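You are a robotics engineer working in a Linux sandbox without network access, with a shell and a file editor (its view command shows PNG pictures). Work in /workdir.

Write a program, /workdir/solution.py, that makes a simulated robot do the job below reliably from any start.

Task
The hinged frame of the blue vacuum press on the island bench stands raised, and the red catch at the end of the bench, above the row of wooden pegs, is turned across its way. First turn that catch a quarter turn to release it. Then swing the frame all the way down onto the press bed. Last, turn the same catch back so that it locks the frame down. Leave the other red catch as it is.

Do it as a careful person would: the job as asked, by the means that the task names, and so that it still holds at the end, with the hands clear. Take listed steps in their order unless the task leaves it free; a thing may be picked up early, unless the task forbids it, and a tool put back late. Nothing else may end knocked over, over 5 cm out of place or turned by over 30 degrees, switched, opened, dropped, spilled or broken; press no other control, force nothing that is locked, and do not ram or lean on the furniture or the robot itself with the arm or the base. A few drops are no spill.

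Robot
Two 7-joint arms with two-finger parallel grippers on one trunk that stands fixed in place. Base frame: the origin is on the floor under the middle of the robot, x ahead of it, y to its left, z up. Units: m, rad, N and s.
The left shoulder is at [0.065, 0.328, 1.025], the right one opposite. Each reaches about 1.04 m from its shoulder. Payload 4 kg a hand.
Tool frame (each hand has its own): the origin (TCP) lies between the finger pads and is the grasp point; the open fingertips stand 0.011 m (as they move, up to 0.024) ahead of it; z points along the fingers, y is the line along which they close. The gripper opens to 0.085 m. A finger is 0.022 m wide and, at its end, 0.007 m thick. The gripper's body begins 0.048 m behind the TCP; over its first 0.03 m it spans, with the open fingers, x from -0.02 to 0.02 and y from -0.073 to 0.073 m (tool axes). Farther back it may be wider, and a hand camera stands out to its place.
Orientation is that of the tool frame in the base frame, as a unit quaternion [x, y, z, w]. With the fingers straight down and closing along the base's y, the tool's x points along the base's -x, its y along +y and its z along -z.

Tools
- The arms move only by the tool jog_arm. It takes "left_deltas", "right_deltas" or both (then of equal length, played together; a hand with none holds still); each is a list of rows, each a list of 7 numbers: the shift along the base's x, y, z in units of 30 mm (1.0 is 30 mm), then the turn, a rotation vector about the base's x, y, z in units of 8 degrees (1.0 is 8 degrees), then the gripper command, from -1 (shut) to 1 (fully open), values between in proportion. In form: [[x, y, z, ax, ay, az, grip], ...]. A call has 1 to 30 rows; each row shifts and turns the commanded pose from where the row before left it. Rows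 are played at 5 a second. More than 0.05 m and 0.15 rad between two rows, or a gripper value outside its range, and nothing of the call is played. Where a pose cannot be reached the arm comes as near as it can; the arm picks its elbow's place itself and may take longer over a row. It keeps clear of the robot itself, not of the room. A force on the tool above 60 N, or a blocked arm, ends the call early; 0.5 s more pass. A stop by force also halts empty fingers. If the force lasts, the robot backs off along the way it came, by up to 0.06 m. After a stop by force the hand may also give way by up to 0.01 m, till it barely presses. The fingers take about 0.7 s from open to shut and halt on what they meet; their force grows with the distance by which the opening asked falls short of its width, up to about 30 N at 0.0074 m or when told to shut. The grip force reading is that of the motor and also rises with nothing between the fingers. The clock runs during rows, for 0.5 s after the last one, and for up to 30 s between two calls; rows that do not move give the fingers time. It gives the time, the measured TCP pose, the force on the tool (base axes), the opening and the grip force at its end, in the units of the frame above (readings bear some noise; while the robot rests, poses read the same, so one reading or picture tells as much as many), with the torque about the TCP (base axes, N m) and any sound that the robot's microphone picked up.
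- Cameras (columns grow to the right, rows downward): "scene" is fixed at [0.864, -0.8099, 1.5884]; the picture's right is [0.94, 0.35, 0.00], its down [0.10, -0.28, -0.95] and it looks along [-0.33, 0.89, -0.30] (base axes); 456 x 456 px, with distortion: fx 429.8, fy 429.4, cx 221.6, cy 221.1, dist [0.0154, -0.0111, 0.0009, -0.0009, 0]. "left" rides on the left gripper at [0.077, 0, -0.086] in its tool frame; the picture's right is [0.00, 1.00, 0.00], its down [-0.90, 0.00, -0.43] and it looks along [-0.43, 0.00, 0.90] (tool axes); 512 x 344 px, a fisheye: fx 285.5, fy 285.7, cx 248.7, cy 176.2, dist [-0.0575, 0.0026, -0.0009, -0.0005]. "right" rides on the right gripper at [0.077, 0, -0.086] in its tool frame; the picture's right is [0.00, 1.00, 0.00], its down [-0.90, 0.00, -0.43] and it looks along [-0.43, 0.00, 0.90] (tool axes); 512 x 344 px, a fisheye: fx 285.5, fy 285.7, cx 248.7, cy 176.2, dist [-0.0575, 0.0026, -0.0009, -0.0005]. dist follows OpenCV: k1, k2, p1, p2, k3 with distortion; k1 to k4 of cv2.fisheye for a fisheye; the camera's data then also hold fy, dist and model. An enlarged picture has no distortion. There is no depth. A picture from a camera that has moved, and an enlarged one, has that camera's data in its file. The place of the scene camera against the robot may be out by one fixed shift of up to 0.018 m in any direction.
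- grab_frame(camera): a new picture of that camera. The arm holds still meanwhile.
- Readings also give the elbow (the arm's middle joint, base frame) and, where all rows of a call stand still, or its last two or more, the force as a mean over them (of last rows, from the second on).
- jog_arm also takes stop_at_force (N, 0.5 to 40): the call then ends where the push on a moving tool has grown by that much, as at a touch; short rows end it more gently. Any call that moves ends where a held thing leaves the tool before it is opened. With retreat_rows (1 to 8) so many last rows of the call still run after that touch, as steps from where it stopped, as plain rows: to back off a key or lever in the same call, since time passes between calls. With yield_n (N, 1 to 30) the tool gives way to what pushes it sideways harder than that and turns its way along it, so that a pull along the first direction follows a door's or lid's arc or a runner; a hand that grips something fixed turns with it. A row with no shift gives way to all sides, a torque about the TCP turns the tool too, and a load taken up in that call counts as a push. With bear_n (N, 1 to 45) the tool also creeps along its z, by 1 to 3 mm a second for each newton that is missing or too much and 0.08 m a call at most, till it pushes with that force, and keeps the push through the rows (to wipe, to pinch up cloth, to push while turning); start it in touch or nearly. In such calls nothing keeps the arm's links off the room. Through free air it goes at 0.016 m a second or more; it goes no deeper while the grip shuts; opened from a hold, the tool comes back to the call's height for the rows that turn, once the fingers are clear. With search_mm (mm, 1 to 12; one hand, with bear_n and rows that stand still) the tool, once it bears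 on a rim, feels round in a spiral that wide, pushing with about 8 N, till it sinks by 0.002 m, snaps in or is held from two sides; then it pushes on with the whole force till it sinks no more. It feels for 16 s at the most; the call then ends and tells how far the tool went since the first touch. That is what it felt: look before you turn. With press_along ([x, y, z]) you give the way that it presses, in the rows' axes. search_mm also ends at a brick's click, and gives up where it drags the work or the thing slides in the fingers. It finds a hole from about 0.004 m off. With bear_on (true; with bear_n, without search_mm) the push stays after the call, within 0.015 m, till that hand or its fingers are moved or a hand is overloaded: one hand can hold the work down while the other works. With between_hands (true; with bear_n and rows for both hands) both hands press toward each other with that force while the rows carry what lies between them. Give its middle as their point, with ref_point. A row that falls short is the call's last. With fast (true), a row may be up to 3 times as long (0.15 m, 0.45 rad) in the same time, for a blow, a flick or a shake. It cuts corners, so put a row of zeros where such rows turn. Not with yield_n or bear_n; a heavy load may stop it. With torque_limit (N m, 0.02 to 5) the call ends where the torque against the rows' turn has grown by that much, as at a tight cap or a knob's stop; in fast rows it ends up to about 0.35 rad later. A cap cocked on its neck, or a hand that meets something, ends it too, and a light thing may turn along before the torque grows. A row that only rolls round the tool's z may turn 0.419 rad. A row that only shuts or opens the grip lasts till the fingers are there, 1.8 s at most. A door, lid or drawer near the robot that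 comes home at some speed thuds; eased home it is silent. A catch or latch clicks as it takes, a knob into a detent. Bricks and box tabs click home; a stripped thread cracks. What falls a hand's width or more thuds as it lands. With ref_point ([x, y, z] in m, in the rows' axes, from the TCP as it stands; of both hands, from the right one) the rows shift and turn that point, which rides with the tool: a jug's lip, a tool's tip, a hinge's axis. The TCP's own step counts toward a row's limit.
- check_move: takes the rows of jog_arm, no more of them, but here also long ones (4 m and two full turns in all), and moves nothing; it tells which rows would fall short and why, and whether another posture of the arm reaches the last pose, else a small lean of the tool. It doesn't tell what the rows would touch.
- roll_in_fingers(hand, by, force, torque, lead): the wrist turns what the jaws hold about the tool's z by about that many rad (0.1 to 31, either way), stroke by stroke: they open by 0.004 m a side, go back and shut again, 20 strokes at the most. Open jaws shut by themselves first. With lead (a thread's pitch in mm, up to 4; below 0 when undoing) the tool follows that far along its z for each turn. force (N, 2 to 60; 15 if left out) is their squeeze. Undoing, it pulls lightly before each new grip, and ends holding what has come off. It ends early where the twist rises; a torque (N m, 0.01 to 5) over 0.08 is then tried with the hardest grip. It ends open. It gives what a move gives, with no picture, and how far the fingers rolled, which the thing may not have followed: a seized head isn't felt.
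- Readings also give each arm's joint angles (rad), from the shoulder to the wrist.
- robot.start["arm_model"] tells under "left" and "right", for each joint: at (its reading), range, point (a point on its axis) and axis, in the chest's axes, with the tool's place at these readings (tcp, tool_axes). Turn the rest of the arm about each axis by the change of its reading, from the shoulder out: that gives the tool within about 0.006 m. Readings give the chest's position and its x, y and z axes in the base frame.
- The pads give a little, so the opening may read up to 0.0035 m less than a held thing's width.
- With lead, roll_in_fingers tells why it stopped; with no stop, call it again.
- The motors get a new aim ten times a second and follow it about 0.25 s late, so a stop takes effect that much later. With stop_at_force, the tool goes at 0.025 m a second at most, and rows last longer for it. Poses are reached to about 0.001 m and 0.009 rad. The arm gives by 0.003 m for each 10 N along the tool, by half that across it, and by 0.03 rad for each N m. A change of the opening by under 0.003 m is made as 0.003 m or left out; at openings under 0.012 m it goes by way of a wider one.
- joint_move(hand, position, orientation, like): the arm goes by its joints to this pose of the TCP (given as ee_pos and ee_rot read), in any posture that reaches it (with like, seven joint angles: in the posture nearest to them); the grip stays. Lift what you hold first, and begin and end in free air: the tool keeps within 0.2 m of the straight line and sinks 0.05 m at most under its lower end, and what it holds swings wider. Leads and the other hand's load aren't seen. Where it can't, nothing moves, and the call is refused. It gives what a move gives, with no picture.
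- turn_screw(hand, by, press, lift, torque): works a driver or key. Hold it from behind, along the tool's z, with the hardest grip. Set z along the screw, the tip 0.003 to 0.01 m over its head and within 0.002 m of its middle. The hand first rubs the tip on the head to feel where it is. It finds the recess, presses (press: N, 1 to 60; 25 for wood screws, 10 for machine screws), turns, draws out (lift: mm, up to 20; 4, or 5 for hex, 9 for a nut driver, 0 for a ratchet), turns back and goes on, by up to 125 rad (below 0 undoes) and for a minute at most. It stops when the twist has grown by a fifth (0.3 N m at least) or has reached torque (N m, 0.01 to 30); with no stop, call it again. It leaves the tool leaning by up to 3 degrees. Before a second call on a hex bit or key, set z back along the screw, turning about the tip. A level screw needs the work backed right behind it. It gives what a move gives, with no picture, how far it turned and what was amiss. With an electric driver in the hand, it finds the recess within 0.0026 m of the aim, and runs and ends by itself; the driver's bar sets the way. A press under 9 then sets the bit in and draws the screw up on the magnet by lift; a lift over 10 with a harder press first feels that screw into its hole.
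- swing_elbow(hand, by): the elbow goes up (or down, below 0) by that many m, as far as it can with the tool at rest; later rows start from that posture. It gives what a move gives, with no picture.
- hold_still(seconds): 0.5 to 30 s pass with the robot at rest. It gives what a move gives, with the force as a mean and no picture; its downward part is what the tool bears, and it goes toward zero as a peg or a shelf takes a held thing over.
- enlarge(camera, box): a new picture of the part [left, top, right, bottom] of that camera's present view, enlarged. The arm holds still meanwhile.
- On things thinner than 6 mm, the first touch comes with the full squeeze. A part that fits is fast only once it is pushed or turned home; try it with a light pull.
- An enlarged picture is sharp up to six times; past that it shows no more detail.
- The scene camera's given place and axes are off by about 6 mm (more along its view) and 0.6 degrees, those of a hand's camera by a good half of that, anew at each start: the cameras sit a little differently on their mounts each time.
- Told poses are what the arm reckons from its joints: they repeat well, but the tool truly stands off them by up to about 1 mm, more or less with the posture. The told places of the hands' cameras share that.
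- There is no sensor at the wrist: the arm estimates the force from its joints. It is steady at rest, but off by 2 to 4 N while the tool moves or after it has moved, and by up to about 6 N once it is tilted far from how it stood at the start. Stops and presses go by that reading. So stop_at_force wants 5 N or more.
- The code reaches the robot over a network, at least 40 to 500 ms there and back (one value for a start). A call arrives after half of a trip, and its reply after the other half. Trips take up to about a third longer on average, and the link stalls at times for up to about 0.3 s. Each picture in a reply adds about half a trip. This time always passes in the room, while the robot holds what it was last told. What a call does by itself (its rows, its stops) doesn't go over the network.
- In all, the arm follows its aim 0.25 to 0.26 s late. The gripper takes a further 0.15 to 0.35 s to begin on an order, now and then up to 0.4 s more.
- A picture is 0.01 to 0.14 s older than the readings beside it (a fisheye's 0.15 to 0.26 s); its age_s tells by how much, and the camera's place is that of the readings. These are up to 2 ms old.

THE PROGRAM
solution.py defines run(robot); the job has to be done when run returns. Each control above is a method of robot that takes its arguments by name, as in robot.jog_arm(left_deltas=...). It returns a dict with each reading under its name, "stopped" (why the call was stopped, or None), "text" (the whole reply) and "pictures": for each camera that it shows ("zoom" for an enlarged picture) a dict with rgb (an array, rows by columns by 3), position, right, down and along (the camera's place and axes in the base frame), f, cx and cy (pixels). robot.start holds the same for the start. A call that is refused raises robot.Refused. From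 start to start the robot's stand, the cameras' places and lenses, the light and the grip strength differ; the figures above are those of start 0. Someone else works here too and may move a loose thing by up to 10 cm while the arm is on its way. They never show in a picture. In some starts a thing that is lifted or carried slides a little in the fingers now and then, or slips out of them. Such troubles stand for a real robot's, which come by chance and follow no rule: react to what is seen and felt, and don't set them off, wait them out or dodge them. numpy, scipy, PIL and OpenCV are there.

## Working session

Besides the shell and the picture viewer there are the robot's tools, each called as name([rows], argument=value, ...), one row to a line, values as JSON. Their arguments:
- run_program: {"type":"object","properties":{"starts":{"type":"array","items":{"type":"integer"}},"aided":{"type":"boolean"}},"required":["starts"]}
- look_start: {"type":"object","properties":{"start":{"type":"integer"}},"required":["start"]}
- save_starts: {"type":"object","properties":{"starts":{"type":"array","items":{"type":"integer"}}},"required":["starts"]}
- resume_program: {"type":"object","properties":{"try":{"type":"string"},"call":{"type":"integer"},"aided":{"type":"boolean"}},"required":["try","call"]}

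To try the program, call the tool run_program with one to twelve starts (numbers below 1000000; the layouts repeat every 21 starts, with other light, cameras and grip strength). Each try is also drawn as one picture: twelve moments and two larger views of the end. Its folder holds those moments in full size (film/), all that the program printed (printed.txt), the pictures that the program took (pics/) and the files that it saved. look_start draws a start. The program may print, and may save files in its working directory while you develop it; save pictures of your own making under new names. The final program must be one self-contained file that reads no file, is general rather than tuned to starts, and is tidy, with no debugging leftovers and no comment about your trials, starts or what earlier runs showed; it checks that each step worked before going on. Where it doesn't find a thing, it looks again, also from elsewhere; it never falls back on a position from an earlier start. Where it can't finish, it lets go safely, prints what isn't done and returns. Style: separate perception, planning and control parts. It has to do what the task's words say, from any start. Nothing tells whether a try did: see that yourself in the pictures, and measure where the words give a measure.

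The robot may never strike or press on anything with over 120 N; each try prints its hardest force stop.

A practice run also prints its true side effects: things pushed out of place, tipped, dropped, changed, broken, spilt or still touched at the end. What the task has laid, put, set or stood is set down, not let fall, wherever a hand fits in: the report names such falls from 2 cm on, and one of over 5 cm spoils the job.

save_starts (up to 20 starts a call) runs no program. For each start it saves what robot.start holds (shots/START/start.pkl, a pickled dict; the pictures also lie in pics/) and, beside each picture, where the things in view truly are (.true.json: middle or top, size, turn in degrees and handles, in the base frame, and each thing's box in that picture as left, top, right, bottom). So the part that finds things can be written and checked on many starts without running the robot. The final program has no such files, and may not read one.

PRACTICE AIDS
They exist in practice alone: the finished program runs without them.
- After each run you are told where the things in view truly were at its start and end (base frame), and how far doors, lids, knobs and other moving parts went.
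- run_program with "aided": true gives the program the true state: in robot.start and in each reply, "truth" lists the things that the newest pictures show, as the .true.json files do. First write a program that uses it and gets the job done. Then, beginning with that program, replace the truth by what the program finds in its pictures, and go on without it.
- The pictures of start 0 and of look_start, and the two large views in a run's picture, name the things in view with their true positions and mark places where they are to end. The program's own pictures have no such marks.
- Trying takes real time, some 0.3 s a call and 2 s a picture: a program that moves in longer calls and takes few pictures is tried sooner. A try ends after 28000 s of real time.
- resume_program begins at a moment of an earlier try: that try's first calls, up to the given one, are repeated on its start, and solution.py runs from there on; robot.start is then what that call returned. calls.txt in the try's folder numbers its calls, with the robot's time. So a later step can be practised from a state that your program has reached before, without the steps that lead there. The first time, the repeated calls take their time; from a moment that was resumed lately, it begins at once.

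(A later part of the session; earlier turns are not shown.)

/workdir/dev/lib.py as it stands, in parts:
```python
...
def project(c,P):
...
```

View /workdir/tmp/a.png

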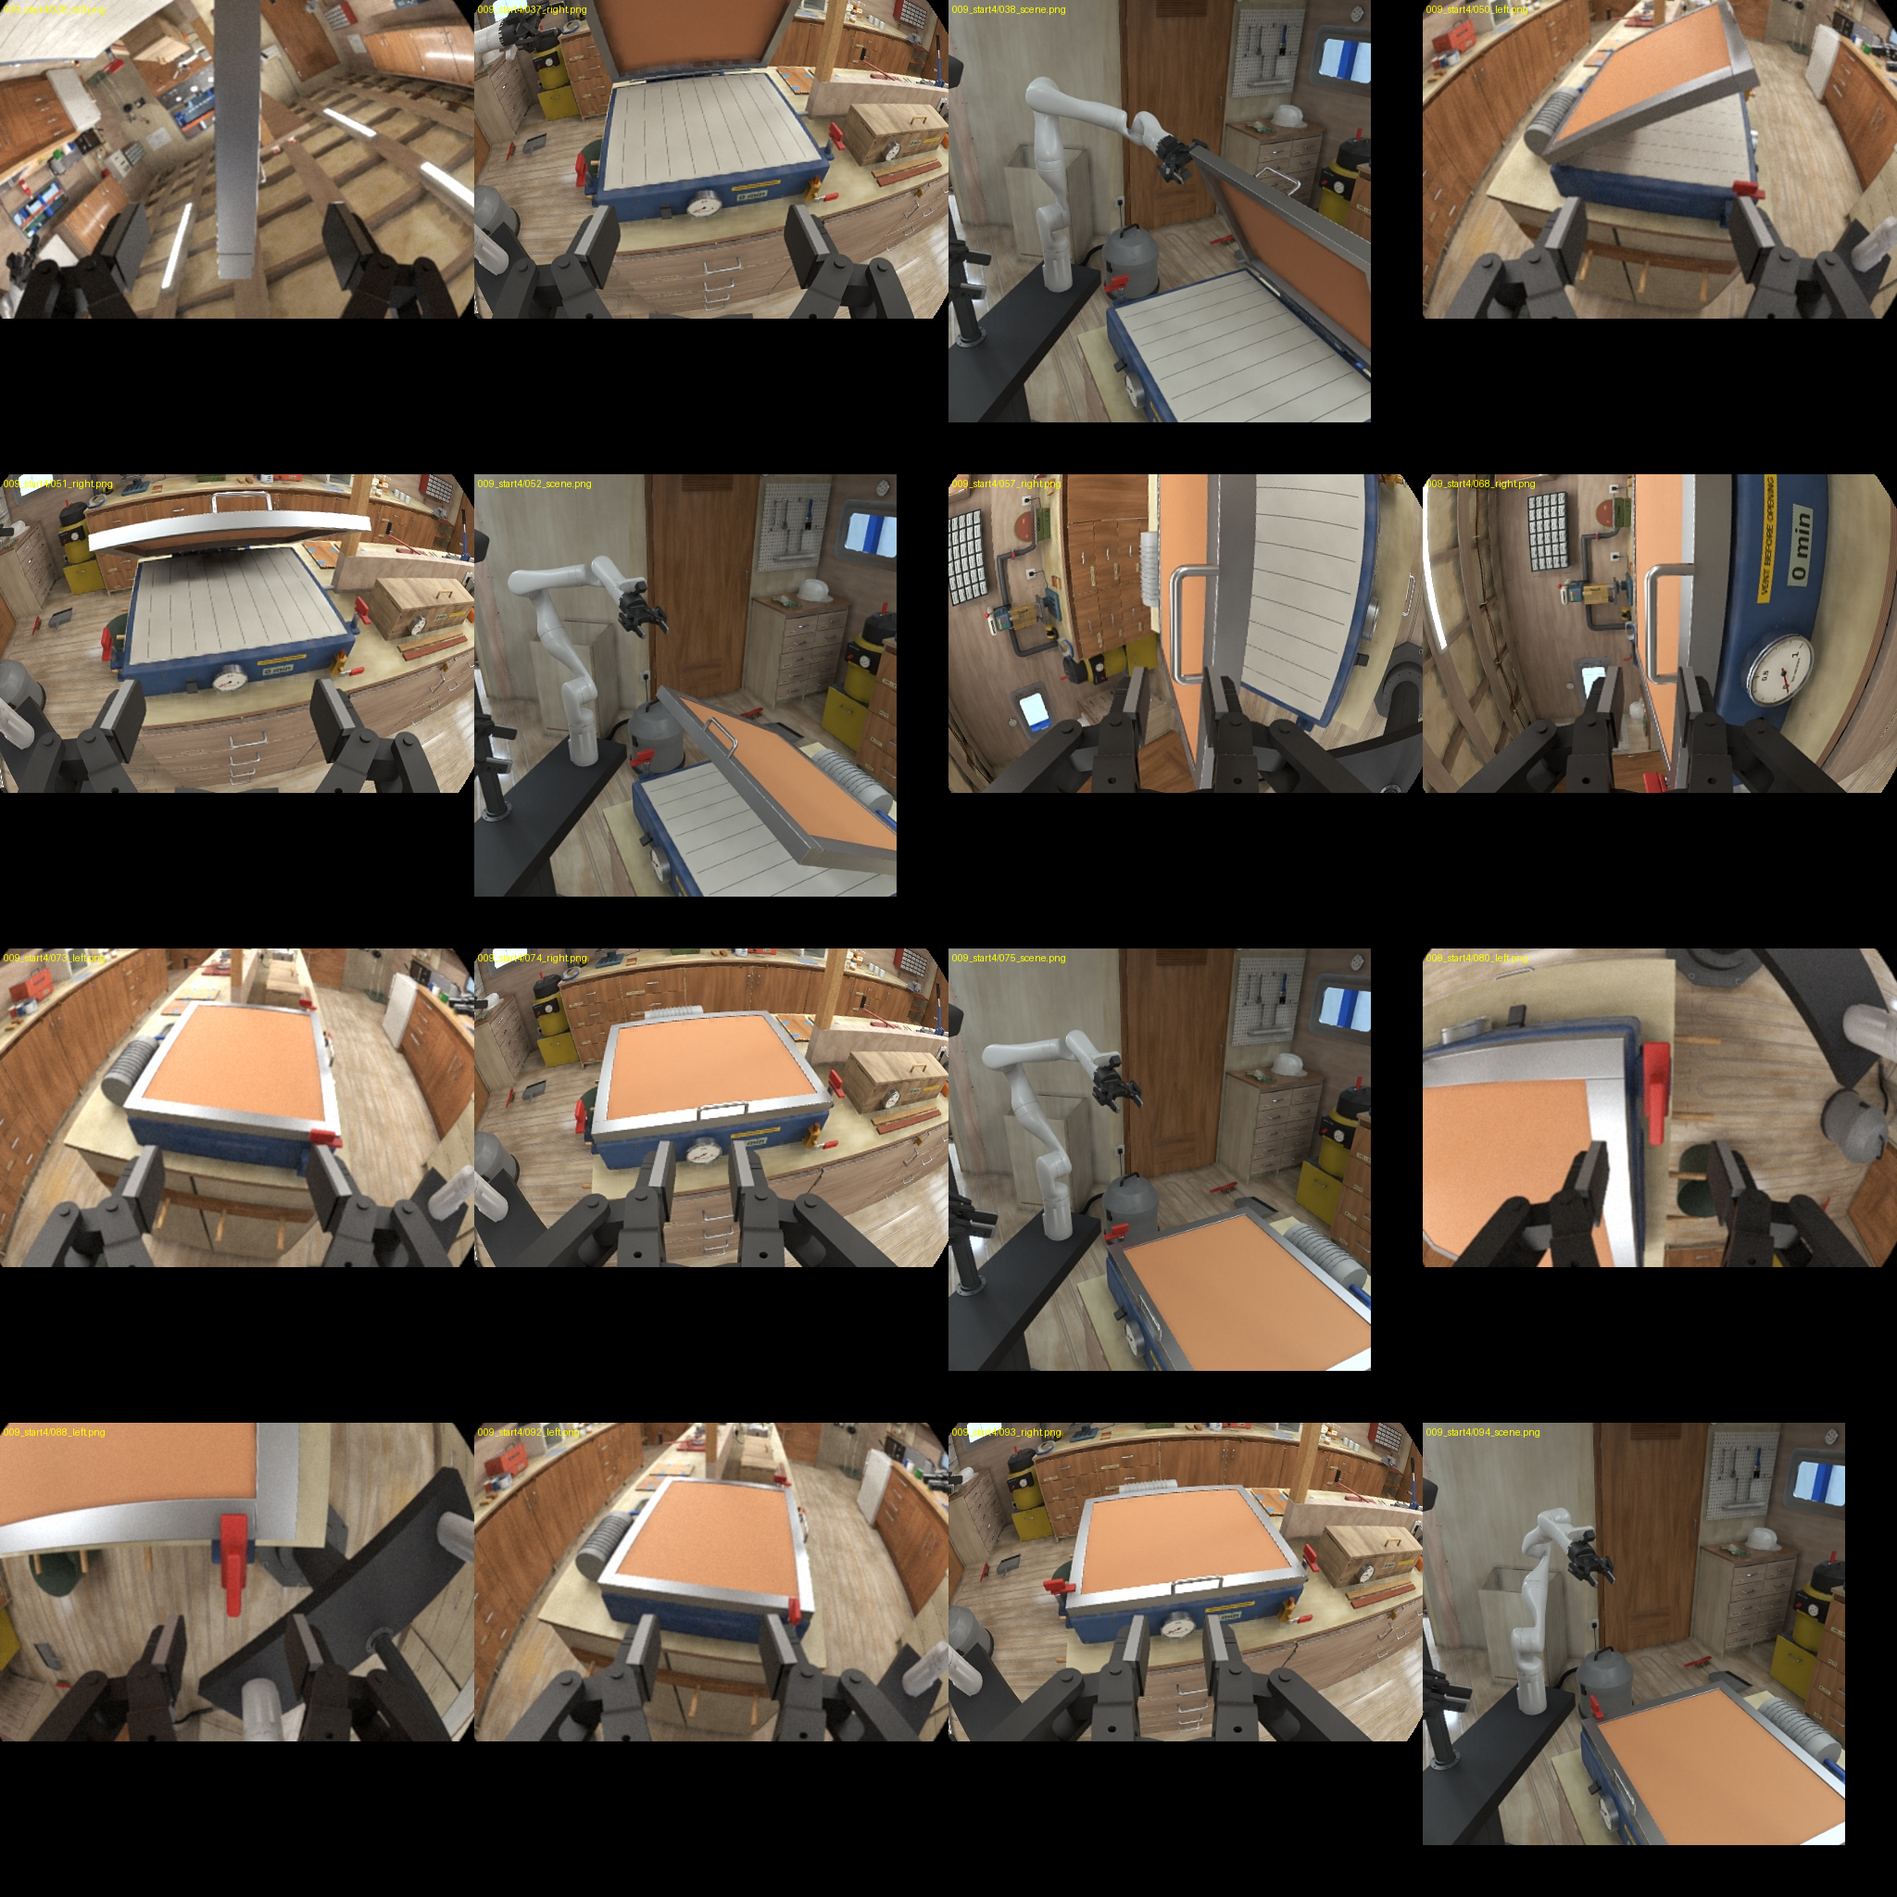

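run_program(starts=[6,7,8,9,10,11], aided=true)

```text
start 6: the program ran to its end; ended at 151 s after 75 calls; force stops 0; side effects: none; picture: runs/010_start6/film.png
truly, at the start (base frame, m): left press catch middle [0.515, -0.02, 1.05], turned to 0.0 degrees (shut 0.0, open 90.0); press frame middle [0.914, -0.006, 1.211], turned to 60.0 degrees (shut 0.0, open 80.0); vacuum pump switch middle [0.576, -0.174, 0.943], turned to -0.0 degrees (shut 0.0, open 50.0)
truly, at the end (base frame, m): left press catch middle [0.515, -0.02, 1.05], turned to 0.0 degrees (shut 0.0, open 90.0); press frame middle [0.827, -0.093, 1.023], turned to -0.0 degrees (shut 0.0, open 80.0); vacuum pump switch middle [0.576, -0.174, 0.943], turned to -0.0 degrees (shut 0.0, open 50.0)
truly, parts that move: left press catch turns from 0 (shut) to 90 (open) degrees: 0 at the start, 0 to 90 on the way, 0 at the end; press frame turns from 0 (shut) to 80 (open) degrees: 60 at the start, -0 to 60 on the way, -0 at the end; vacuum pump switch turns from 0 (shut) to 50 (open) degrees: -0 at the start, -0 to -0 on the way, -0 at the end; cauls drawer slides from 0 (shut) to 238 (open) mm: 0 at the start, 0 to 0 on the way, 0 at the end; right press catch turns from 0 (shut) to 90 (open) degrees: 90 at the start, 90 to 90 on the way, 90 at the end; press vent valve turns from 0 (shut) to 90 (open) degrees: -0 at the start, -0 to -0 on the way, -0 at the end
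.22, 0.39] o 0.0277 q [0.155, 0.586, 0.545, 0.609, -0.981, 1.463, -0.719] []
jaw right 92.8 None [0.7389, -0.1806, 1.294] F [1.1, -0.4, 1.4] T [0.2, 0.38, 0.27] o 0.0089 q [0.161, 0.581, 0.546, 0.621, -0.979, 1.456, -0.723] []
arc right 102.7 None [0.6725, -0.247, 1.09] F [1.4, -0.7, 2.5] T [0.4, 0.27, 0.32] o 0.0089 q [-0.058, 0.527, 0.367, 1.897, -1.831, 1.257, 0.777] []
home right 108.2 stopped in row 23 (right hand): the force on the tool changed by as much as was asked; the commanded pose now lies on the row's line, as far along as the tool got [0.6699, -0.2496, 1.0659] F [3.0, -0.4, 2.8] T [0.19, 0.31, 0.45] o 0.0089 q [-0.106, 0.621, 0.328, 1.951, -1.93, 1.375, 0.937] []
jaw right 109.7 None [0.6698, -0.2496, 1.0664] F [2.3, -0.8, 1.3] T [-0.02, 0.12, 0.6] o 0.0284 q [-0.099, 0.614, 0.333, 1.951, -1.925, 1.365, 0.946] []
out right 111.2 None [0.6136, -0.3047, 1.0796] F [1.3, -0.4, 0.6] T [0.3, -0.01, 0.45] o 0.0284 q [-0.232, 0.536, 0.391, 2.03, -1.756, 1.47, 0.93] []
back right 116.5 None [0.359, -0.2994, 1.2997] F [0.2, -0.9, 0.5] T [0.24, 0.1, 0.17] o 0.0284 q [-0.248, -0.504, 0.403, 1.977, -0.955, 1.274, 1.374] []
ready right 119.1 None [0.3599, -0.3, 1.2998] F [0.3, -0.2, 0.5] T [0.21, 0.18, 0.23] o 0.0284 q [0.421, -0.696, 0.545, 1.976, -0.518, 0.906, 0.932] []
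jaw left 122.5 None [0.36, 0.3003, 1.3002] F [-0.4, -2.8, 2.5] T [0.32, 0.58, 0.18] o 0.0495 q [0.419, -0.7, 0.539, 1.979, -0.515, 0.895, 0.923] []
hover left 127.4 None [0.5113, -0.0162, 1.1325] F [1.0, -0.9, -0.1] T [0.12, 0.19, 0.06] o 0.0502 q [0.843, 0.717, 0.646, 0.59, -0.433, 1.915, 1.874] []
down left 132.0 None [0.5113, -0.0163, 1.0714] F [-0.4, 0.8, 0.1] T [0.07, -0.06, 0.0] o 0.0495 q [0.908, 0.686, 0.634, 0.866, -0.387, 1.686, 1.918] []
jaw left 133.9 None [0.5103, -0.0156, 1.0715] F [-2.5, 2.4, 0.3] T [0.18, 0.05, 0.02] o 0.0099 q [0.909, 0.686, 0.634, 0.866, -0.387, 1.688, 1.918] []
turn left 140.0 None [0.5099, -0.0158, 1.0715] F [-3.0, 3.2, 0.8] T [0.06, 0.11, 0.03] o 0.0099 q [1.019, 0.756, 0.977, 0.864, -0.611, 1.763, 0.463] []
jaw left 142.1 None [0.5099, -0.0158, 1.0715] F [0.1, -0.3, 0.6] T [0.2, 0.1, 0.08] o 0.0502 q [1.019, 0.754, 0.977, 0.864, -0.609, 1.761, 0.463] []
up left 143.4 None [0.5122, -0.0167, 1.132] F [1.1, -0.1, -1.3] T [0.02, 0.3, -0.05] o 0.0502 q [0.918, 0.754, 0.941, 0.6, -0.635, 1.951, 0.375] []
back left 149.0 None [0.3604, 0.3004, 1.3004] F [-1.0, -2.3, 2.6] T [0.69, 0.57, 0.12] o 0.0502 q [1.141, -0.979, 0.408, 1.976, 0.51, 0.885, -0.115] []

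start 7: the program ran to its end; ended at 152 s after 75 calls; force stops 0; side effects: none; picture: runs/010_start7/film.png
truly, at the start (base frame, m): left press catch middle [0.445, 0.05, 1.05], turned to 0.0 degrees (shut 0.0, open 90.0); press frame middle [0.843, 0.065, 1.211], turned to 60.0 degrees (shut 0.0, open 80.0); vacuum pump switch middle [0.505, -0.103, 0.943], turned to -0.0 degrees (shut 0.0, open 50.0); press vent valve middle [0.735, -0.385, 0.95], turned to -0.0 degrees (shut 0.0, open 90.0)
truly, at the end (base frame, m): left press catch middle [0.445, 0.05, 1.05], turned to 0.0 degrees (shut 0.0, open 90.0); press frame middle [0.756, -0.022, 1.023], turned to -0.0 degrees (shut 0.0, open 80.0); vacuum pump switch middle [0.505, -0.103, 0.943], turned to -0.0 degrees (shut 0.0, open 50.0)
truly, parts that move: left press catch turns from 0 (shut) to 90 (open) degrees: 0 at the start, 0 to 90 on the way, 0 at the end; press frame turns from 0 (shut) to 80 (open) degrees: 60 at the start, -0 to 60 on the way, -0 at the end; vacuum pump switch turns from 0 (shut) to 50 (open) degrees: -0 at the start, -0 to -0 on the way, -0 at the end; press vent valve turns from 0 (shut) to 90 (open) degrees: -0 at the start, -0 to -0 on the way, -0 at the end; cauls drawer slides from 0 (shut) to 238 (open) mm: 0 at the start, 0 to 0 on the way, 0 at the end; right press catch turns from 0 (shut) to 90 (open) degrees: 90 at the start, 90 to 90 on the way, 90 at the end
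6] o 0.0275 q [0.192, 0.272, 0.258, 0.895, -0.66, 1.367, -0.822] []
in right 92.6 None [0.6679, -0.1101, 1.2943] F [-1.8, 2.4, 3.9] T [-0.78, 0.08, -0.45] o 0.0275 q [0.26, 0.351, 0.237, 0.963, -0.642, 1.201, -0.812] []
jaw right 94.1 None [0.6668, -0.1117, 1.2924] F [-6.3, 0.6, 4.3] T [-0.83, 0.26, -0.64] o 0.0087 q [0.265, 0.347, 0.241, 0.974, -0.634, 1.196, -0.824] []
arc right 103.8 None [0.6016, -0.177, 1.0918] F [-4.0, 2.3, 8.0] T [-0.36, 0.89, -0.68] o 0.0087 q [-0.106, 0.374, 0.101, 2.162, -1.96, 1.096, 0.981] []
home right 109.1 None [0.5986, -0.1797, 1.0653] F [-2.7, 3.1, 21.5] T [-0.5, 1.0, -0.99] o 0.0087 q [-0.131, 0.497, 0.096, 2.232, -2.068, 1.26, 1.18] []
jaw right 111.0 None [0.5986, -0.1798, 1.0652] F [-1.5, 4.6, 5.2] T [-0.78, 0.73, -0.58] o 0.0284 q [-0.133, 0.496, 0.094, 2.234, -2.068, 1.26, 1.176] []
out right 112.5 None [0.5427, -0.2353, 1.0703] F [-1.1, 4.3, 3.8] T [-0.55, 0.69, -0.67] o 0.0284 q [-0.283, 0.391, 0.182, 2.318, -1.819, 1.318, 1.136] []
back right 117.9 None [0.3601, -0.3, 1.3006] F [-1.2, 3.6, 2.9] T [-0.52, 0.4, -0.85] o 0.0284 q [-0.382, -0.473, 0.351, 1.967, -1.002, 1.354, 1.422] []
ready right 120.9 None [0.3601, -0.2999, 1.3001] F [-2.3, 4.4, 2.8] T [-0.55, 0.39, -0.82] o 0.0284 q [0.422, -0.696, 0.545, 1.974, -0.517, 0.904, 0.927] []
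jaw left 124.4 None [0.3597, 0.2999, 1.3001] F [-0.8, 0.0, 3.0] T [0.33, 0.31, 0.41] o 0.0505 q [0.442, -0.707, 0.539, 1.976, -0.49, 0.89, 0.906] []
hover left 129.3 None [0.4401, 0.0542, 1.1318] F [-0.3, 2.6, -1.7] T [-0.35, -0.05, 0.11] o 0.0505 q [1.038, 0.422, 0.71, 1.122, -0.269, 1.688, 1.944] []
down left 133.8 None [0.4401, 0.0552, 1.0718] F [-0.4, 0.0, -0.9] T [0.26, 0.02, 0.06] o 0.0505 q [1.047, 0.422, 0.677, 1.314, -0.26, 1.497, 1.965] []
jaw left 135.7 None [0.4404, 0.0552, 1.0717] F [0.7, -0.4, -0.1] T [0.18, 0.23, 0.1] o 0.0099 q [1.047, 0.422, 0.679, 1.314, -0.26, 1.496, 1.963] []
turn left 141.8 None [0.4405, 0.0553, 1.0718] F [1.7, -0.1, -0.6] T [0.13, 0.06, -0.06] o 0.0099 q [1.255, 0.515, 1.087, 1.33, -0.456, 1.553, 0.562] []
jaw left 143.7 None [0.4405, 0.0553, 1.0718] F [1.2, 0.1, -0.5] T [0.03, 0.22, 0.05] o 0.0496 q [1.255, 0.515, 1.087, 1.33, -0.454, 1.553, 0.562] []
up left 145.0 None [0.4398, 0.0558, 1.133] F [1.0, 0.6, -1.7] T [0.06, 0.09, 0.03] o 0.0496 q [1.203, 0.494, 1.07, 1.131, -0.431, 1.74, 0.515] []
back left 149.9 None [0.3598, 0.3002, 1.3001] F [-1.2, 0.0, 1.5] T [0.1, 0.14, 0.13] o 0.0496 q [1.197, -0.991, 0.387, 1.967, 0.576, 0.932, -0.183] []

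start 8: the program ran to its end; ended at 149 s after 75 calls; force stops 0; side effects: none; picture: runs/010_start8/film.png
truly, at the start (base frame, m): left press catch middle [0.48, 0.015, 1.05], turned to 0.0 degrees (shut 0.0, open 90.0); press frame middle [0.878, 0.03, 1.211], turned to 60.0 degrees (shut 0.0, open 80.0); vacuum pump switch middle [0.541, -0.138, 0.943], turned to -0.0 degrees (shut 0.0, open 50.0); press vent valve middle [0.77, -0.42, 0.95], turned to -0.0 degrees (shut 0.0, open 90.0)
truly, at the end (base frame, m): left press catch middle [0.48, 0.015, 1.05], turned to -0.0 degrees (shut 0.0, open 90.0); press frame middle [0.791, -0.057, 1.023], turned to -0.0 degrees (shut 0.0, open 80.0); vacuum pump switch middle [0.541, -0.138, 0.943], turned to -0.0 degrees (shut 0.0, open 50.0)
truly, parts that move: left press catch turns from 0 (shut) to 90 (open) degrees: 0 at the start, 0 to 90 on the way, -0 at the end; press frame turns from 0 (shut) to 80 (open) degrees: 60 at the start, -0 to 60 on the way, -0 at the end; vacuum pump switch turns from 0 (shut) to 50 (open) degrees: -0 at the start, -0 to -0 on the way, -0 at the end; press vent valve turns from 0 (shut) to 90 (open) degrees: -0 at the start, -0 to -0 on the way, -0 at the end; cauls drawer slides from 0 (shut) to 238 (open) mm: 0 at the start, 0 to 0 on the way, 0 at the end; right press catch turns from 0 (shut) to 90 (open) degrees: 90 at the start, 90 to 90 on the way, 90 at the end
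 o 0.028 q [0.232, 0.463, 0.405, 0.803, -0.803, 1.335, -0.74] []
jaw right 92.5 None [0.7038, -0.1454, 1.2938] F [-2.4, 0.2, 0.6] T [0.03, 0.22, -0.46] o 0.0088 q [0.232, 0.461, 0.407, 0.805, -0.803, 1.335, -0.747] []
arc right 102.3 None [0.6373, -0.2116, 1.0897] F [-1.4, 0.5, 1.6] T [0.46, 0.2, -0.43] o 0.0088 q [-0.073, 0.447, 0.244, 2.039, -1.881, 1.173, 0.88] []
home right 107.8 stopped in row 23 (right hand): the force on the tool changed by as much as was asked; the commanded pose now lies on the row's line, as far along as the tool got [0.6346, -0.2143, 1.0655] F [-2.1, 0.6, 2.8] T [0.22, 0.39, -0.54] o 0.0088 q [-0.113, 0.55, 0.222, 2.096, -1.983, 1.311, 1.051] []
jaw right 109.2 None [0.6349, -0.2149, 1.0653] F [-1.9, 0.9, -0.3] T [0.12, 0.09, -0.4] o 0.0284 q [-0.113, 0.546, 0.227, 2.089, -1.967, 1.302, 1.049] []
out right 110.7 None [0.5781, -0.2712, 1.08] F [-2.3, 0.5, -1.9] T [0.31, -0.08, -0.2] o 0.0284 q [-0.253, 0.449, 0.297, 2.173, -1.768, 1.393, 1.009] []
back right 116.0 None [0.3585, -0.3007, 1.2999] F [-2.8, 0.5, -0.5] T [0.34, -0.18, -0.3] o 0.0284 q [-0.312, -0.482, 0.391, 1.972, -0.984, 1.326, 1.415] []
ready right 118.7 None [0.3597, -0.2999, 1.3006] F [-2.1, -0.3, 0.1] T [0.22, -0.03, -0.11] o 0.0284 q [0.419, -0.698, 0.536, 1.976, -0.511, 0.899, 0.922] []
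jaw left 122.2 None [0.3599, 0.3, 1.2998] F [0.1, 1.4, 2.0] T [-0.55, -0.14, -0.47] o 0.0504 q [0.424, -0.7, 0.539, 1.979, -0.51, 0.895, 0.925] []
hover left 127.0 None [0.4751, 0.0205, 1.132] F [1.5, -1.6, -0.5] T [0.05, 0.11, -0.03] o 0.0504 q [0.946, 0.553, 0.674, 0.909, -0.342, 1.773, 1.936] []
down left 131.7 None [0.4751, 0.02, 1.0718] F [-0.8, 1.2, 1.6] T [-0.26, -0.16, 0.05] o 0.0504 q [0.984, 0.543, 0.651, 1.121, -0.314, 1.569, 1.948] []
jaw left 133.5 None [0.4753, 0.0199, 1.0721] F [-0.4, 0.4, 1.4] T [-0.38, -0.26, 0.02] o 0.01 q [0.984, 0.543, 0.651, 1.121, -0.314, 1.569, 1.948] []
turn left 139.6 None [0.4749, 0.0199, 1.0721] F [1.4, 0.1, 0.5] T [0.08, 0.1, -0.36] o 0.01 q [1.134, 0.628, 1.016, 1.121, -0.524, 1.646, 0.524] []
jaw left 141.2 None [0.4749, 0.0199, 1.072] F [0.7, -0.1, 0.6] T [0.02, 0.13, -0.02] o 0.05 q [1.134, 0.628, 1.018, 1.122, -0.524, 1.646, 0.517] []
up left 142.5 None [0.4757, 0.0202, 1.132] F [-0.2, 0.8, 1.2] T [-0.19, -0.12, -0.06] o 0.0496 q [1.073, 0.621, 1.026, 0.916, -0.543, 1.831, 0.492] []
back left 147.5 None [0.36, 0.3, 1.3001] F [0.5, -0.6, 0.7] T [-0.42, -0.22, -0.22] o 0.0496 q [1.162, -0.983, 0.4, 1.972, 0.536, 0.904, -0.145] []

start 9: the program ran to its end; ended at 177 s after 75 calls; force stops 0; side effects: none; picture: runs/010_start9/film.png
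truly, at the start (base frame, m): left press catch middle [0.515, -0.02, 1.05], turned to 0.0 degrees (shut 0.0, open 90.0); press frame middle [0.914, -0.006, 1.211], turned to 60.0 degrees (shut 0.0, open 80.0); vacuum pump switch middle [0.576, -0.174, 0.943], turned to -0.0 degrees (shut 0.0, open 50.0)
truly, at the end (base frame, m): left press catch middle [0.515, -0.02, 1.05], turned to -0.0 degrees (shut 0.0, open 90.0); press frame middle [0.827, -0.093, 1.023], turned to -0.0 degrees (shut 0.0, open 80.0); vacuum pump switch middle [0.576, -0.174, 0.943], turned to -0.0 degrees (shut 0.0, open 50.0)
truly, parts that move: left press catch turns from 0 (shut) to 90 (open) degrees: 0 at the start, 0 to 90 on the way, -0 at the end; press frame turns from 0 (shut) to 80 (open) degrees: 60 at the start, -0 to 60 on the way, -0 at the end; vacuum pump switch turns from 0 (shut) to 50 (open) degrees: -0 at the start, -0 to -0 on the way, -0 at the end; cauls drawer slides from 0 (shut) to 238 (open) mm: 0 at the start, 0 to 0 on the way, 0 at the end; right press catch turns from 0 (shut) to 90 (open) degrees: 90 at the start, 90 to 90 on the way, 90 at the end; press vent valve turns from 0 (shut) to 90 (open) degrees: -0 at the start, -0 to -0 on the way, -0 at the end
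 0.55, 0.515, -1.011, 1.609, -0.763] []
in right 107.3 None [0.7385, -0.1799, 1.2937] F [-1.9, 1.1, 1.4] T [-0.5, -0.26, -0.2] o 0.0288 q [0.157, 0.581, 0.539, 0.618, -0.976, 1.456, -0.716] []
jaw right 109.3 None [0.7378, -0.1808, 1.2923] F [-4.7, 0.2, 1.9] T [-0.44, 0.05, -0.34] o 0.0088 q [0.159, 0.579, 0.541, 0.625, -0.974, 1.456, -0.723] []
arc right 119.4 None [0.6718, -0.2465, 1.0918] F [-4.5, -0.3, 3.8] T [-0.22, 0.03, -0.04] o 0.0088 q [-0.061, 0.525, 0.365, 1.895, -1.829, 1.262, 0.771] []
home right 125.0 None [0.6689, -0.2495, 1.0646] F [-5.8, 2.0, 18.4] T [-0.27, 0.25, -0.39] o 0.0092 q [-0.105, 0.623, 0.328, 1.957, -1.936, 1.377, 0.958] []
jaw right 127.6 None [0.6688, -0.2495, 1.0646] F [-0.4, 0.6, 3.7] T [-0.71, 0.13, -0.08] o 0.0284 q [-0.105, 0.62, 0.326, 1.96, -1.937, 1.374, 0.953] []
out right 129.4 None [0.6151, -0.3056, 1.0709] F [1.0, -0.2, 1.8] T [-0.49, 0.09, 0.1] o 0.0284 q [-0.232, 0.552, 0.393, 2.025, -1.754, 1.468, 0.953] []
back right 135.8 None [0.3591, -0.3008, 1.3004] F [0.4, -1.6, 0.0] T [-0.01, -0.09, 0.1] o 0.0284 q [-0.246, -0.504, 0.407, 1.974, -0.951, 1.274, 1.377] []
ready right 138.6 None [0.3599, -0.2999, 1.3004] F [-2.1, 1.4, 1.5] T [-0.44, -0.03, -0.46] o 0.0284 q [0.422, -0.696, 0.539, 1.972, -0.508, 0.904, 0.923] []
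jaw left 144.3 None [0.3602, 0.3001, 1.3002] F [0.2, 1.6, -1.9] T [-0.21, -0.32, -0.05] o 0.0504 q [0.426, -0.696, 0.541, 1.97, -0.508, 0.904, 0.92] []
hover left 149.4 None [0.5114, -0.0168, 1.1316] F [-2.2, -0.6, 1.0] T [-0.01, -0.38, -0.01] o 0.0504 q [0.852, 0.717, 0.661, 0.599, -0.44, 1.908, 1.883] []
down left 155.0 None [0.5104, -0.0163, 1.0722] F [-1.4, -0.8, 0.5] T [0.25, -0.3, 0.11] o 0.0504 q [0.918, 0.684, 0.651, 0.871, -0.396, 1.684, 1.925] []
jaw left 157.1 None [0.5104, -0.0158, 1.0717] F [-1.8, 1.5, 1.8] T [0.11, -0.12, 0.11] o 0.01 q [0.918, 0.684, 0.649, 0.874, -0.394, 1.682, 1.925] []
turn left 163.5 None [0.5105, -0.0159, 1.0717] F [-1.1, -1.5, 2.1] T [0.31, -0.22, -0.01] o 0.01 q [1.023, 0.749, 0.981, 0.878, -0.614, 1.749, 0.468] []
jaw left 165.3 None [0.5105, -0.0159, 1.0716] F [-1.2, -1.8, 1.6] T [0.32, -0.32, 0.13] o 0.05 q [1.025, 0.749, 0.983, 0.878, -0.616, 1.749, 0.461] []
up left 166.8 None [0.5111, -0.0159, 1.1321] F [-1.4, -1.0, -0.2] T [0.21, -0.22, 0.03] o 0.05 q [0.918, 0.752, 0.941, 0.607, -0.637, 1.95, 0.386] []
back left 173.3 None [0.3608, 0.2988, 1.3002] F [-0.6, -0.8, -1.5] T [-0.05, -0.33, 0.21] o 0.05 q [1.155, -0.977, 0.403, 1.972, 0.527, 0.895, -0.134] []

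start 10: the program ran to its end; ended at 142 s after 75 calls; force stops 0; side effects: none; picture: runs/010_start10/film.png
truly, at the start (base frame, m): left press catch middle [0.445, 0.05, 1.05], turned to 0.0 degrees (shut 0.0, open 90.0); press frame middle [0.843, 0.065, 1.211], turned to 60.0 degrees (shut 0.0, open 80.0); vacuum pump switch middle [0.505, -0.103, 0.943], turned to -0.0 degrees (shut 0.0, open 50.0); press vent valve middle [0.735, -0.385, 0.95], turned to -0.0 degrees (shut 0.0, open 90.0)
truly, at the end (base frame, m): left press catch middle [0.445, 0.05, 1.05], turned to -0.0 degrees (shut 0.0, open 90.0); press frame middle [0.756, -0.022, 1.023], turned to -0.0 degrees (shut 0.0, open 80.0); vacuum pump switch middle [0.505, -0.103, 0.943], turned to -0.0 degrees (shut 0.0, open 50.0)
truly, parts that move: left press catch turns from 0 (shut) to 90 (open) degrees: 0 at the start, 0 to 90 on the way, -0 at the end; press frame turns from 0 (shut) to 80 (open) degrees: 60 at the start, -0 to 60 on the way, -0 at the end; vacuum pump switch turns from 0 (shut) to 50 (open) degrees: -0 at the start, -0 to -0 on the way, -0 at the end; press vent valve turns from 0 (shut) to 90 (open) degrees: -0 at the start, -0 to -0 on the way, -0 at the end; cauls drawer slides from 0 (shut) to 238 (open) mm: 0 at the start, 0 to 0 on the way, 0 at the end; right press catch turns from 0 (shut) to 90 (open) degrees: 90 at the start, 90 to 90 on the way, 90 at the end
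2, 0.269, 0.894, -0.656, 1.368, -0.827] []
in right 86.2 None [0.6677, -0.1103, 1.2944] F [1.2, 1.1, -1.4] T [-0.05, -0.05, 0.04] o 0.0275 q [0.264, 0.354, 0.244, 0.956, -0.646, 1.21, -0.812] []
jaw right 87.8 None [0.6668, -0.1111, 1.2932] F [-1.9, -0.2, -1.2] T [-0.05, 0.11, -0.22] o 0.0088 q [0.264, 0.353, 0.246, 0.96, -0.644, 1.211, -0.819] []
arc right 97.5 None [0.6011, -0.177, 1.0914] F [-2.6, -1.1, 0.2] T [0.58, 0.1, 0.41] o 0.0088 q [-0.101, 0.375, 0.108, 2.166, -1.963, 1.098, 0.983] []
home right 102.7 None [0.5983, -0.1795, 1.0652] F [-4.4, -0.5, 14.2] T [0.53, 0.28, -0.32] o 0.0088 q [-0.127, 0.496, 0.101, 2.234, -2.068, 1.26, 1.182] []
jaw right 104.9 None [0.5982, -0.1794, 1.0652] F [-0.6, 0.4, -2.3] T [-0.02, -0.15, -0.03] o 0.0286 q [-0.127, 0.494, 0.099, 2.234, -2.068, 1.26, 1.173] []
out right 106.3 None [0.5429, -0.2351, 1.0701] F [-1.0, -1.1, -1.4] T [0.16, -0.19, -0.06] o 0.0286 q [-0.279, 0.394, 0.187, 2.314, -1.813, 1.323, 1.138] []
back right 111.2 None [0.3597, -0.3007, 1.3008] F [0.5, 0.2, -0.2] T [-0.18, 0.03, -0.14] o 0.0286 q [-0.374, -0.473, 0.363, 1.969, -1.004, 1.353, 1.435] []
ready right 114.0 None [0.3597, -0.3001, 1.3004] F [-0.4, -0.6, -0.4] T [-0.18, -0.01, -0.14] o 0.0286 q [0.422, -0.695, 0.543, 1.972, -0.515, 0.908, 0.93] []
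jaw left 116.8 None [0.3599, 0.3002, 1.3] F [-0.9, -0.3, -0.6] T [-0.23, -0.42, 0.29] o 0.0496 q [0.428, -0.703, 0.538, 1.977, -0.501, 0.892, 0.913] []
hover left 121.6 None [0.4398, 0.0539, 1.1321] F [-0.4, 0.2, -0.7] T [0.03, 0.11, -0.06] o 0.0496 q [1.014, 0.417, 0.665, 1.119, -0.25, 1.688, 1.936] []
down left 125.7 None [0.4393, 0.0555, 1.0716] F [-0.5, 0.1, -0.3] T [-0.05, 0.04, 0.02] o 0.0496 q [1.047, 0.421, 0.674, 1.314, -0.255, 1.497, 1.958] []
jaw left 127.3 None [0.4401, 0.0557, 1.0721] F [0.8, -1.0, -0.8] T [0.17, 0.12, 0.05] o 0.0099 q [1.045, 0.421, 0.672, 1.312, -0.255, 1.497, 1.958] []
turn left 133.3 None [0.4397, 0.0558, 1.0721] F [-3.0, -0.1, -0.3] T [0.02, -0.09, -0.23] o 0.0099 q [1.241, 0.506, 1.056, 1.325, -0.436, 1.553, 0.548] []
jaw left 134.8 None [0.4398, 0.0556, 1.0723] F [-0.4, -0.7, -0.6] T [0.03, 0.1, 0.0] o 0.0496 q [1.241, 0.506, 1.056, 1.325, -0.436, 1.553, 0.543] []
up left 136.0 None [0.441, 0.055, 1.1323] F [0.5, 0.4, -1.4] T [-0.04, 0.19, 0.01] o 0.0496 q [1.203, 0.492, 1.066, 1.136, -0.433, 1.731, 0.52] []
back left 140.4 None [0.3589, 0.2997, 1.2997] F [-0.2, 1.0, 0.6] T [-0.18, -0.09, 0.12] o 0.0496 q [1.175, -0.99, 0.391, 1.974, 0.553, 0.913, -0.166] []

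start 11: the program ran to its end; ended at 146 s after 75 calls; force stops 0; side effects: none; picture: runs/010_start11/film.png
truly, at the start (base frame, m): left press catch middle [0.48, 0.015, 1.05], turned to 0.0 degrees (shut 0.0, open 90.0); press frame middle [0.878, 0.03, 1.211], turned to 60.0 degrees (shut 0.0, open 80.0); vacuum pump switch middle [0.541, -0.138, 0.943], turned to -0.0 degrees (shut 0.0, open 50.0); press vent valve middle [0.77, -0.42, 0.95], turned to -0.0 degrees (shut 0.0, open 90.0)
truly, at the end (base frame, m): left press catch middle [0.48, 0.015, 1.05], turned to 0.0 degrees (shut 0.0, open 90.0); press frame middle [0.791, -0.057, 1.023], turned to -0.0 degrees (shut 0.0, open 80.0); vacuum pump switch middle [0.541, -0.138, 0.943], turned to -0.0 degrees (shut 0.0, open 50.0)
truly, parts that move: left press catch turns from 0 (shut) to 90 (open) degrees: 0 at the start, 0 to 90 on the way, 0 at the end; press frame turns from 0 (shut) to 80 (open) degrees: 60 at the start, -0 to 60 on the way, -0 at the end; vacuum pump switch turns from 0 (shut) to 50 (open) degrees: -0 at the start, -0 to -0 on the way, -0 at the end; press vent valve turns from 0 (shut) to 90 (open) degrees: -0 at the start, -0 to -0 on the way, -0 at the end; cauls drawer slides from 0 (shut) to 238 (open) mm: 0 at the start, 0 to 0 on the way, 0 at the end; right press catch turns from 0 (shut) to 90 (open) degrees: 90 at the start, 90 to 90 on the way, 90 at the end
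 q [0.157, 0.394, 0.433, 0.721, -0.826, 1.497, -0.77] []
in right 88.3 None [0.7039, -0.1453, 1.2941] F [0.3, -2.3, -1.2] T [0.37, 0.09, 0.23] o 0.0276 q [0.237, 0.454, 0.412, 0.822, -0.808, 1.319, -0.735] []
jaw right 89.9 None [0.7031, -0.1467, 1.2924] F [-1.8, -3.5, -1.0] T [0.37, 0.34, -0.02] o 0.0088 q [0.237, 0.452, 0.414, 0.826, -0.806, 1.321, -0.74] []
arc right 99.6 None [0.6376, -0.2122, 1.0914] F [1.1, -5.4, 0.2] T [0.45, 0.14, 0.25] o 0.0088 q [-0.101, 0.443, 0.211, 2.032, -1.871, 1.159, 0.878] []
home right 104.8 None [0.6345, -0.2151, 1.0651] F [1.6, -4.3, 12.3] T [0.61, 0.33, -0.18] o 0.0088 q [-0.117, 0.552, 0.216, 2.101, -1.99, 1.309, 1.066] []
jaw right 107.2 None [0.6345, -0.2151, 1.0651] F [0.1, -1.3, -1.8] T [0.16, 0.08, 0.08] o 0.0284 q [-0.119, 0.552, 0.213, 2.103, -1.991, 1.311, 1.061] []
out right 108.9 None [0.5783, -0.2682, 1.0706] F [0.5, -1.6, -1.8] T [0.22, 0.09, 0.21] o 0.0284 q [-0.25, 0.464, 0.291, 2.178, -1.772, 1.384, 1.049] []
back right 114.0 None [0.3603, -0.3002, 1.2992] F [1.0, -0.9, -2.7] T [0.28, 0.0, 0.08] o 0.0284 q [-0.309, -0.483, 0.386, 1.974, -0.983, 1.316, 1.412] []
ready right 116.6 None [0.3599, -0.2999, 1.3] F [0.3, -1.9, -2.3] T [0.22, -0.08, 0.0] o 0.0284 q [0.422, -0.698, 0.539, 1.976, -0.511, 0.899, 0.923] []
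jaw left 119.7 None [0.3602, 0.3002, 1.3002] F [-1.5, -0.3, -1.5] T [0.11, -0.39, 0.23] o 0.0504 q [0.433, -0.7, 0.546, 1.974, -0.508, 0.901, 0.922] []
hover left 124.6 None [0.4758, 0.0209, 1.1321] F [-0.5, 0.9, 1.1] T [-0.27, -0.18, 0.03] o 0.0504 q [0.951, 0.546, 0.682, 0.922, -0.346, 1.761, 1.941] []
down left 128.9 None [0.4743, 0.0199, 1.0722] F [-0.2, -0.2, 1.5] T [-0.05, -0.12, 0.04] o 0.0504 q [1.0, 0.553, 0.691, 1.117, -0.342, 1.585, 1.965] []
jaw left 130.7 None [0.4753, 0.0194, 1.072] F [1.4, -1.0, 1.5] T [-0.21, -0.06, 0.03] o 0.0099 q [0.998, 0.553, 0.691, 1.117, -0.342, 1.581, 1.965] []
turn left 136.7 None [0.4755, 0.0194, 1.072] F [1.4, -2.6, 0.9] T [0.05, -0.58, 0.12] o 0.0099 q [1.145, 0.632, 1.04, 1.129, -0.538, 1.642, 0.538] []
jaw left 138.7 None [0.4755, 0.0194, 1.072] F [-1.5, 0.0, 0.8] T [0.01, -0.36, 0.19] o 0.0496 q [1.145, 0.632, 1.04, 1.129, -0.538, 1.644, 0.536] []
up left 139.9 None [0.4734, 0.0206, 1.1324] F [-0.9, 3.2, -0.4] T [-0.42, -0.23, 0.02] o 0.0496 q [1.079, 0.614, 1.016, 0.922, -0.527, 1.826, 0.482] []
back left 144.8 None [0.3599, 0.2993, 1.3008] F [0.1, -1.4, -1.1] T [0.27, -0.35, -0.02] o 0.0496 q [1.173, -0.984, 0.401, 1.967, 0.538, 0.911, -0.152] []
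```

```bash
cd /workdir/dev; cat > data.py <<'EOF'
import pickle,glob,numpy as np
PIVOT={0:np.array([0.985,0.0655,1.01]),1:np.array([0.9143,0.1362,1.01]),2:np.array([0.9497,0.1009,1.01])}
def logs(pat=('009','010')):
    out=[]
    for p in pat:
        for f in sorted(glob.glob(f'/workdir/runs/{p}_start*/log.pkl')):
            L=pickle.load(open(f,'rb'))
            x=L[0][2]['press frame']['pivot'][0]
            piv=min(PIVOT.values(),key=lambda v:abs(v[0]-x))
            out.append((f.split('/')[-2],piv,[(tag,pics,np.radians([tr['press frame']['now'],tr['left press catch']['now'],90])) for tag,pics,tr in L]))
    return out
EOF
cat > colours.py <<'EOF'
from lib import *
from data import *
import matplotlib; matplotlib.use('Agg')
EOF
python3 -c "import matplotlib" ; cat > colours.py <<'EOF'
from lib import *
from data import *
np.set_printoptions(precision=2,suppress=True,linewidth=170)
X=U;Y=-V
S={}
def add(name,c,pts):
    uv=project(c,pts);h,w=c['rgb'].shape[:2]
    ok=(uv[:,0]>20)&(uv[:,0]<w-20)&(uv[:,1]>2)&(uv[:,1]<(200 if h<400 else h-2))
    if ok.sum():
        v=cv2.blur(c['rgb'].astype(np.float32),(3,3))[uv[ok,1].round().astype(int),uv[ok,0].round().astype(int)]
        S.setdefault(name,[]).append(np.median(v,0))
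for name,P,L in logs():
    for tag,pics,ang in L:
        t=ang[0];d=X*np.cos(t)+Z*np.sin(t);n=-X*np.sin(t)+Z*np.cos(t)
        for cam,c in pics.items():
            g=np.array([(a,b) for a in np.linspace(0.1,0.38,6) for b in np.linspace(-0.2,0.2,6)])
            if tag in('survey','hover0','hover90'): add('bed',c,P+g[:,:1]*X+g[:,1:]*Y-0.01*Z)
            if tag=='survey' and cam!='left': add('sheet under',c,P+g[:,:1]*d+g[:,1:]*Y+0.02*n)
            if tag in('closed','closed90','locked','end') or (tag=='half' and cam=='left'): add('sheet top',c,P+g[:,:1]*d+g[:,1:]*Y+0.02*n)
            if tag in('closed','closed90','locked') and cam!='scene': add('rail top',c,P+g[:,:1]*d-0.24*Y+0.025*n)
            if tag in('survey',) and cam=='right': add('rail under',c,P+g[:,:1]*d-0.24*Y-0.005*n)
            if tag in('survey','closed') and cam=='left': add('blue side',c,P+g[:,:1]*X-0.26*Y-0.06*Z)
            if tag in('hover0','hover90'): add('blue top',c,P+g[:,:1]*X-0.25*Y-0.012*Z)
            if cam!='scene' and tag in('survey','hover0','hover90','released','closed90','locked','end'): add('red '+('far' if tag in('survey','end') else 'near'),c,[P+0.393*X-0.277*Y+0.046*Z])
for k,v in S.items():
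    v=np.array(v)+4;f=np.c_[np.log(v[:,0]/v[:,1]),np.log(v[:,1]/v[:,2]),v.mean(1)]
    print(k,len(v),'median rgb',np.median(v,0));print('   min',f.min(0),'p5',np.percentile(f,5,axis=0),'p95',np.percentile(f,95,axis=0),'max',f.max(0))
EOF
python3 colours.py
```

```text
bed 45 median rgb [193.   182.44 171.44]
   min [ -0.01   0.03 112.74] p5 [  0.     0.04 134.25] p95 [  0.09   0.12 213.52] max [  0.11   0.14 228.11]
blue side 12 median rgb [37.94 44.78 59.72]
   min [-0.22 -0.3  36.33] p5 [-0.21 -0.3  36.75] p95 [-0.12 -0.23 62.93] max [-0.1  -0.23 63.67]
red far 30 median rgb [145.5   44.33  37.67]
   min [ 0.54  0.02 54.74] p5 [ 0.64  0.04 60.45] p95 [  1.28   0.23 136.28] max [  1.28   0.25 141.41]
sheet under 18 median rgb [135.44  84.86  57.58]
   min [ 0.32  0.32 79.15] p5 [ 0.37  0.32 81.7 ] p95 [  0.49   0.44 109.78] max [  0.5    0.45 111.5 ]
rail under 9 median rgb [92.11 86.22 78.  ]
   min [ 0.03  0.07 64.96] p5 [ 0.03  0.07 72.22] p95 [ 0.09  0.12 98.96] max [ 0.09  0.12 99.04]
blue top 18 median rgb [104.    58.28  61.11]
   min [-0.26 -0.3  57.44] p5 [-0.2  -0.26 59.96] p95 [ 1.15  0.14 93.5 ] max [ 1.17  0.14 95.7 ]
red near 45 median rgb [170.    58.78  51.89]
   min [ 0.77  0.04 68.26] p5 [ 0.86  0.08 71.34] p95 [  1.16   0.19 129.33] max [  1.18   0.2  145.11]
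sheet top 81 median rgb [222.78 159.17 115.78]
   min [  0.14   0.2  127.24] p5 [  0.25   0.25 136.96] p95 [  0.38   0.38 205.67] max [  0.42   0.43 219.13]
rail top 36 median rgb [212.33 213.69 212.58]
   min [ -0.05  -0.06 145.8 ] p5 [ -0.05  -0.05 159.3 ] p95 [  0.05   0.03 256.16] max [  0.1    0.05 258.78]Traceback (most recent call last):
  File "<string>", line 1, in <module>
    import matplotlib
ModuleNotFoundError: No module named 'matplotlib'
```

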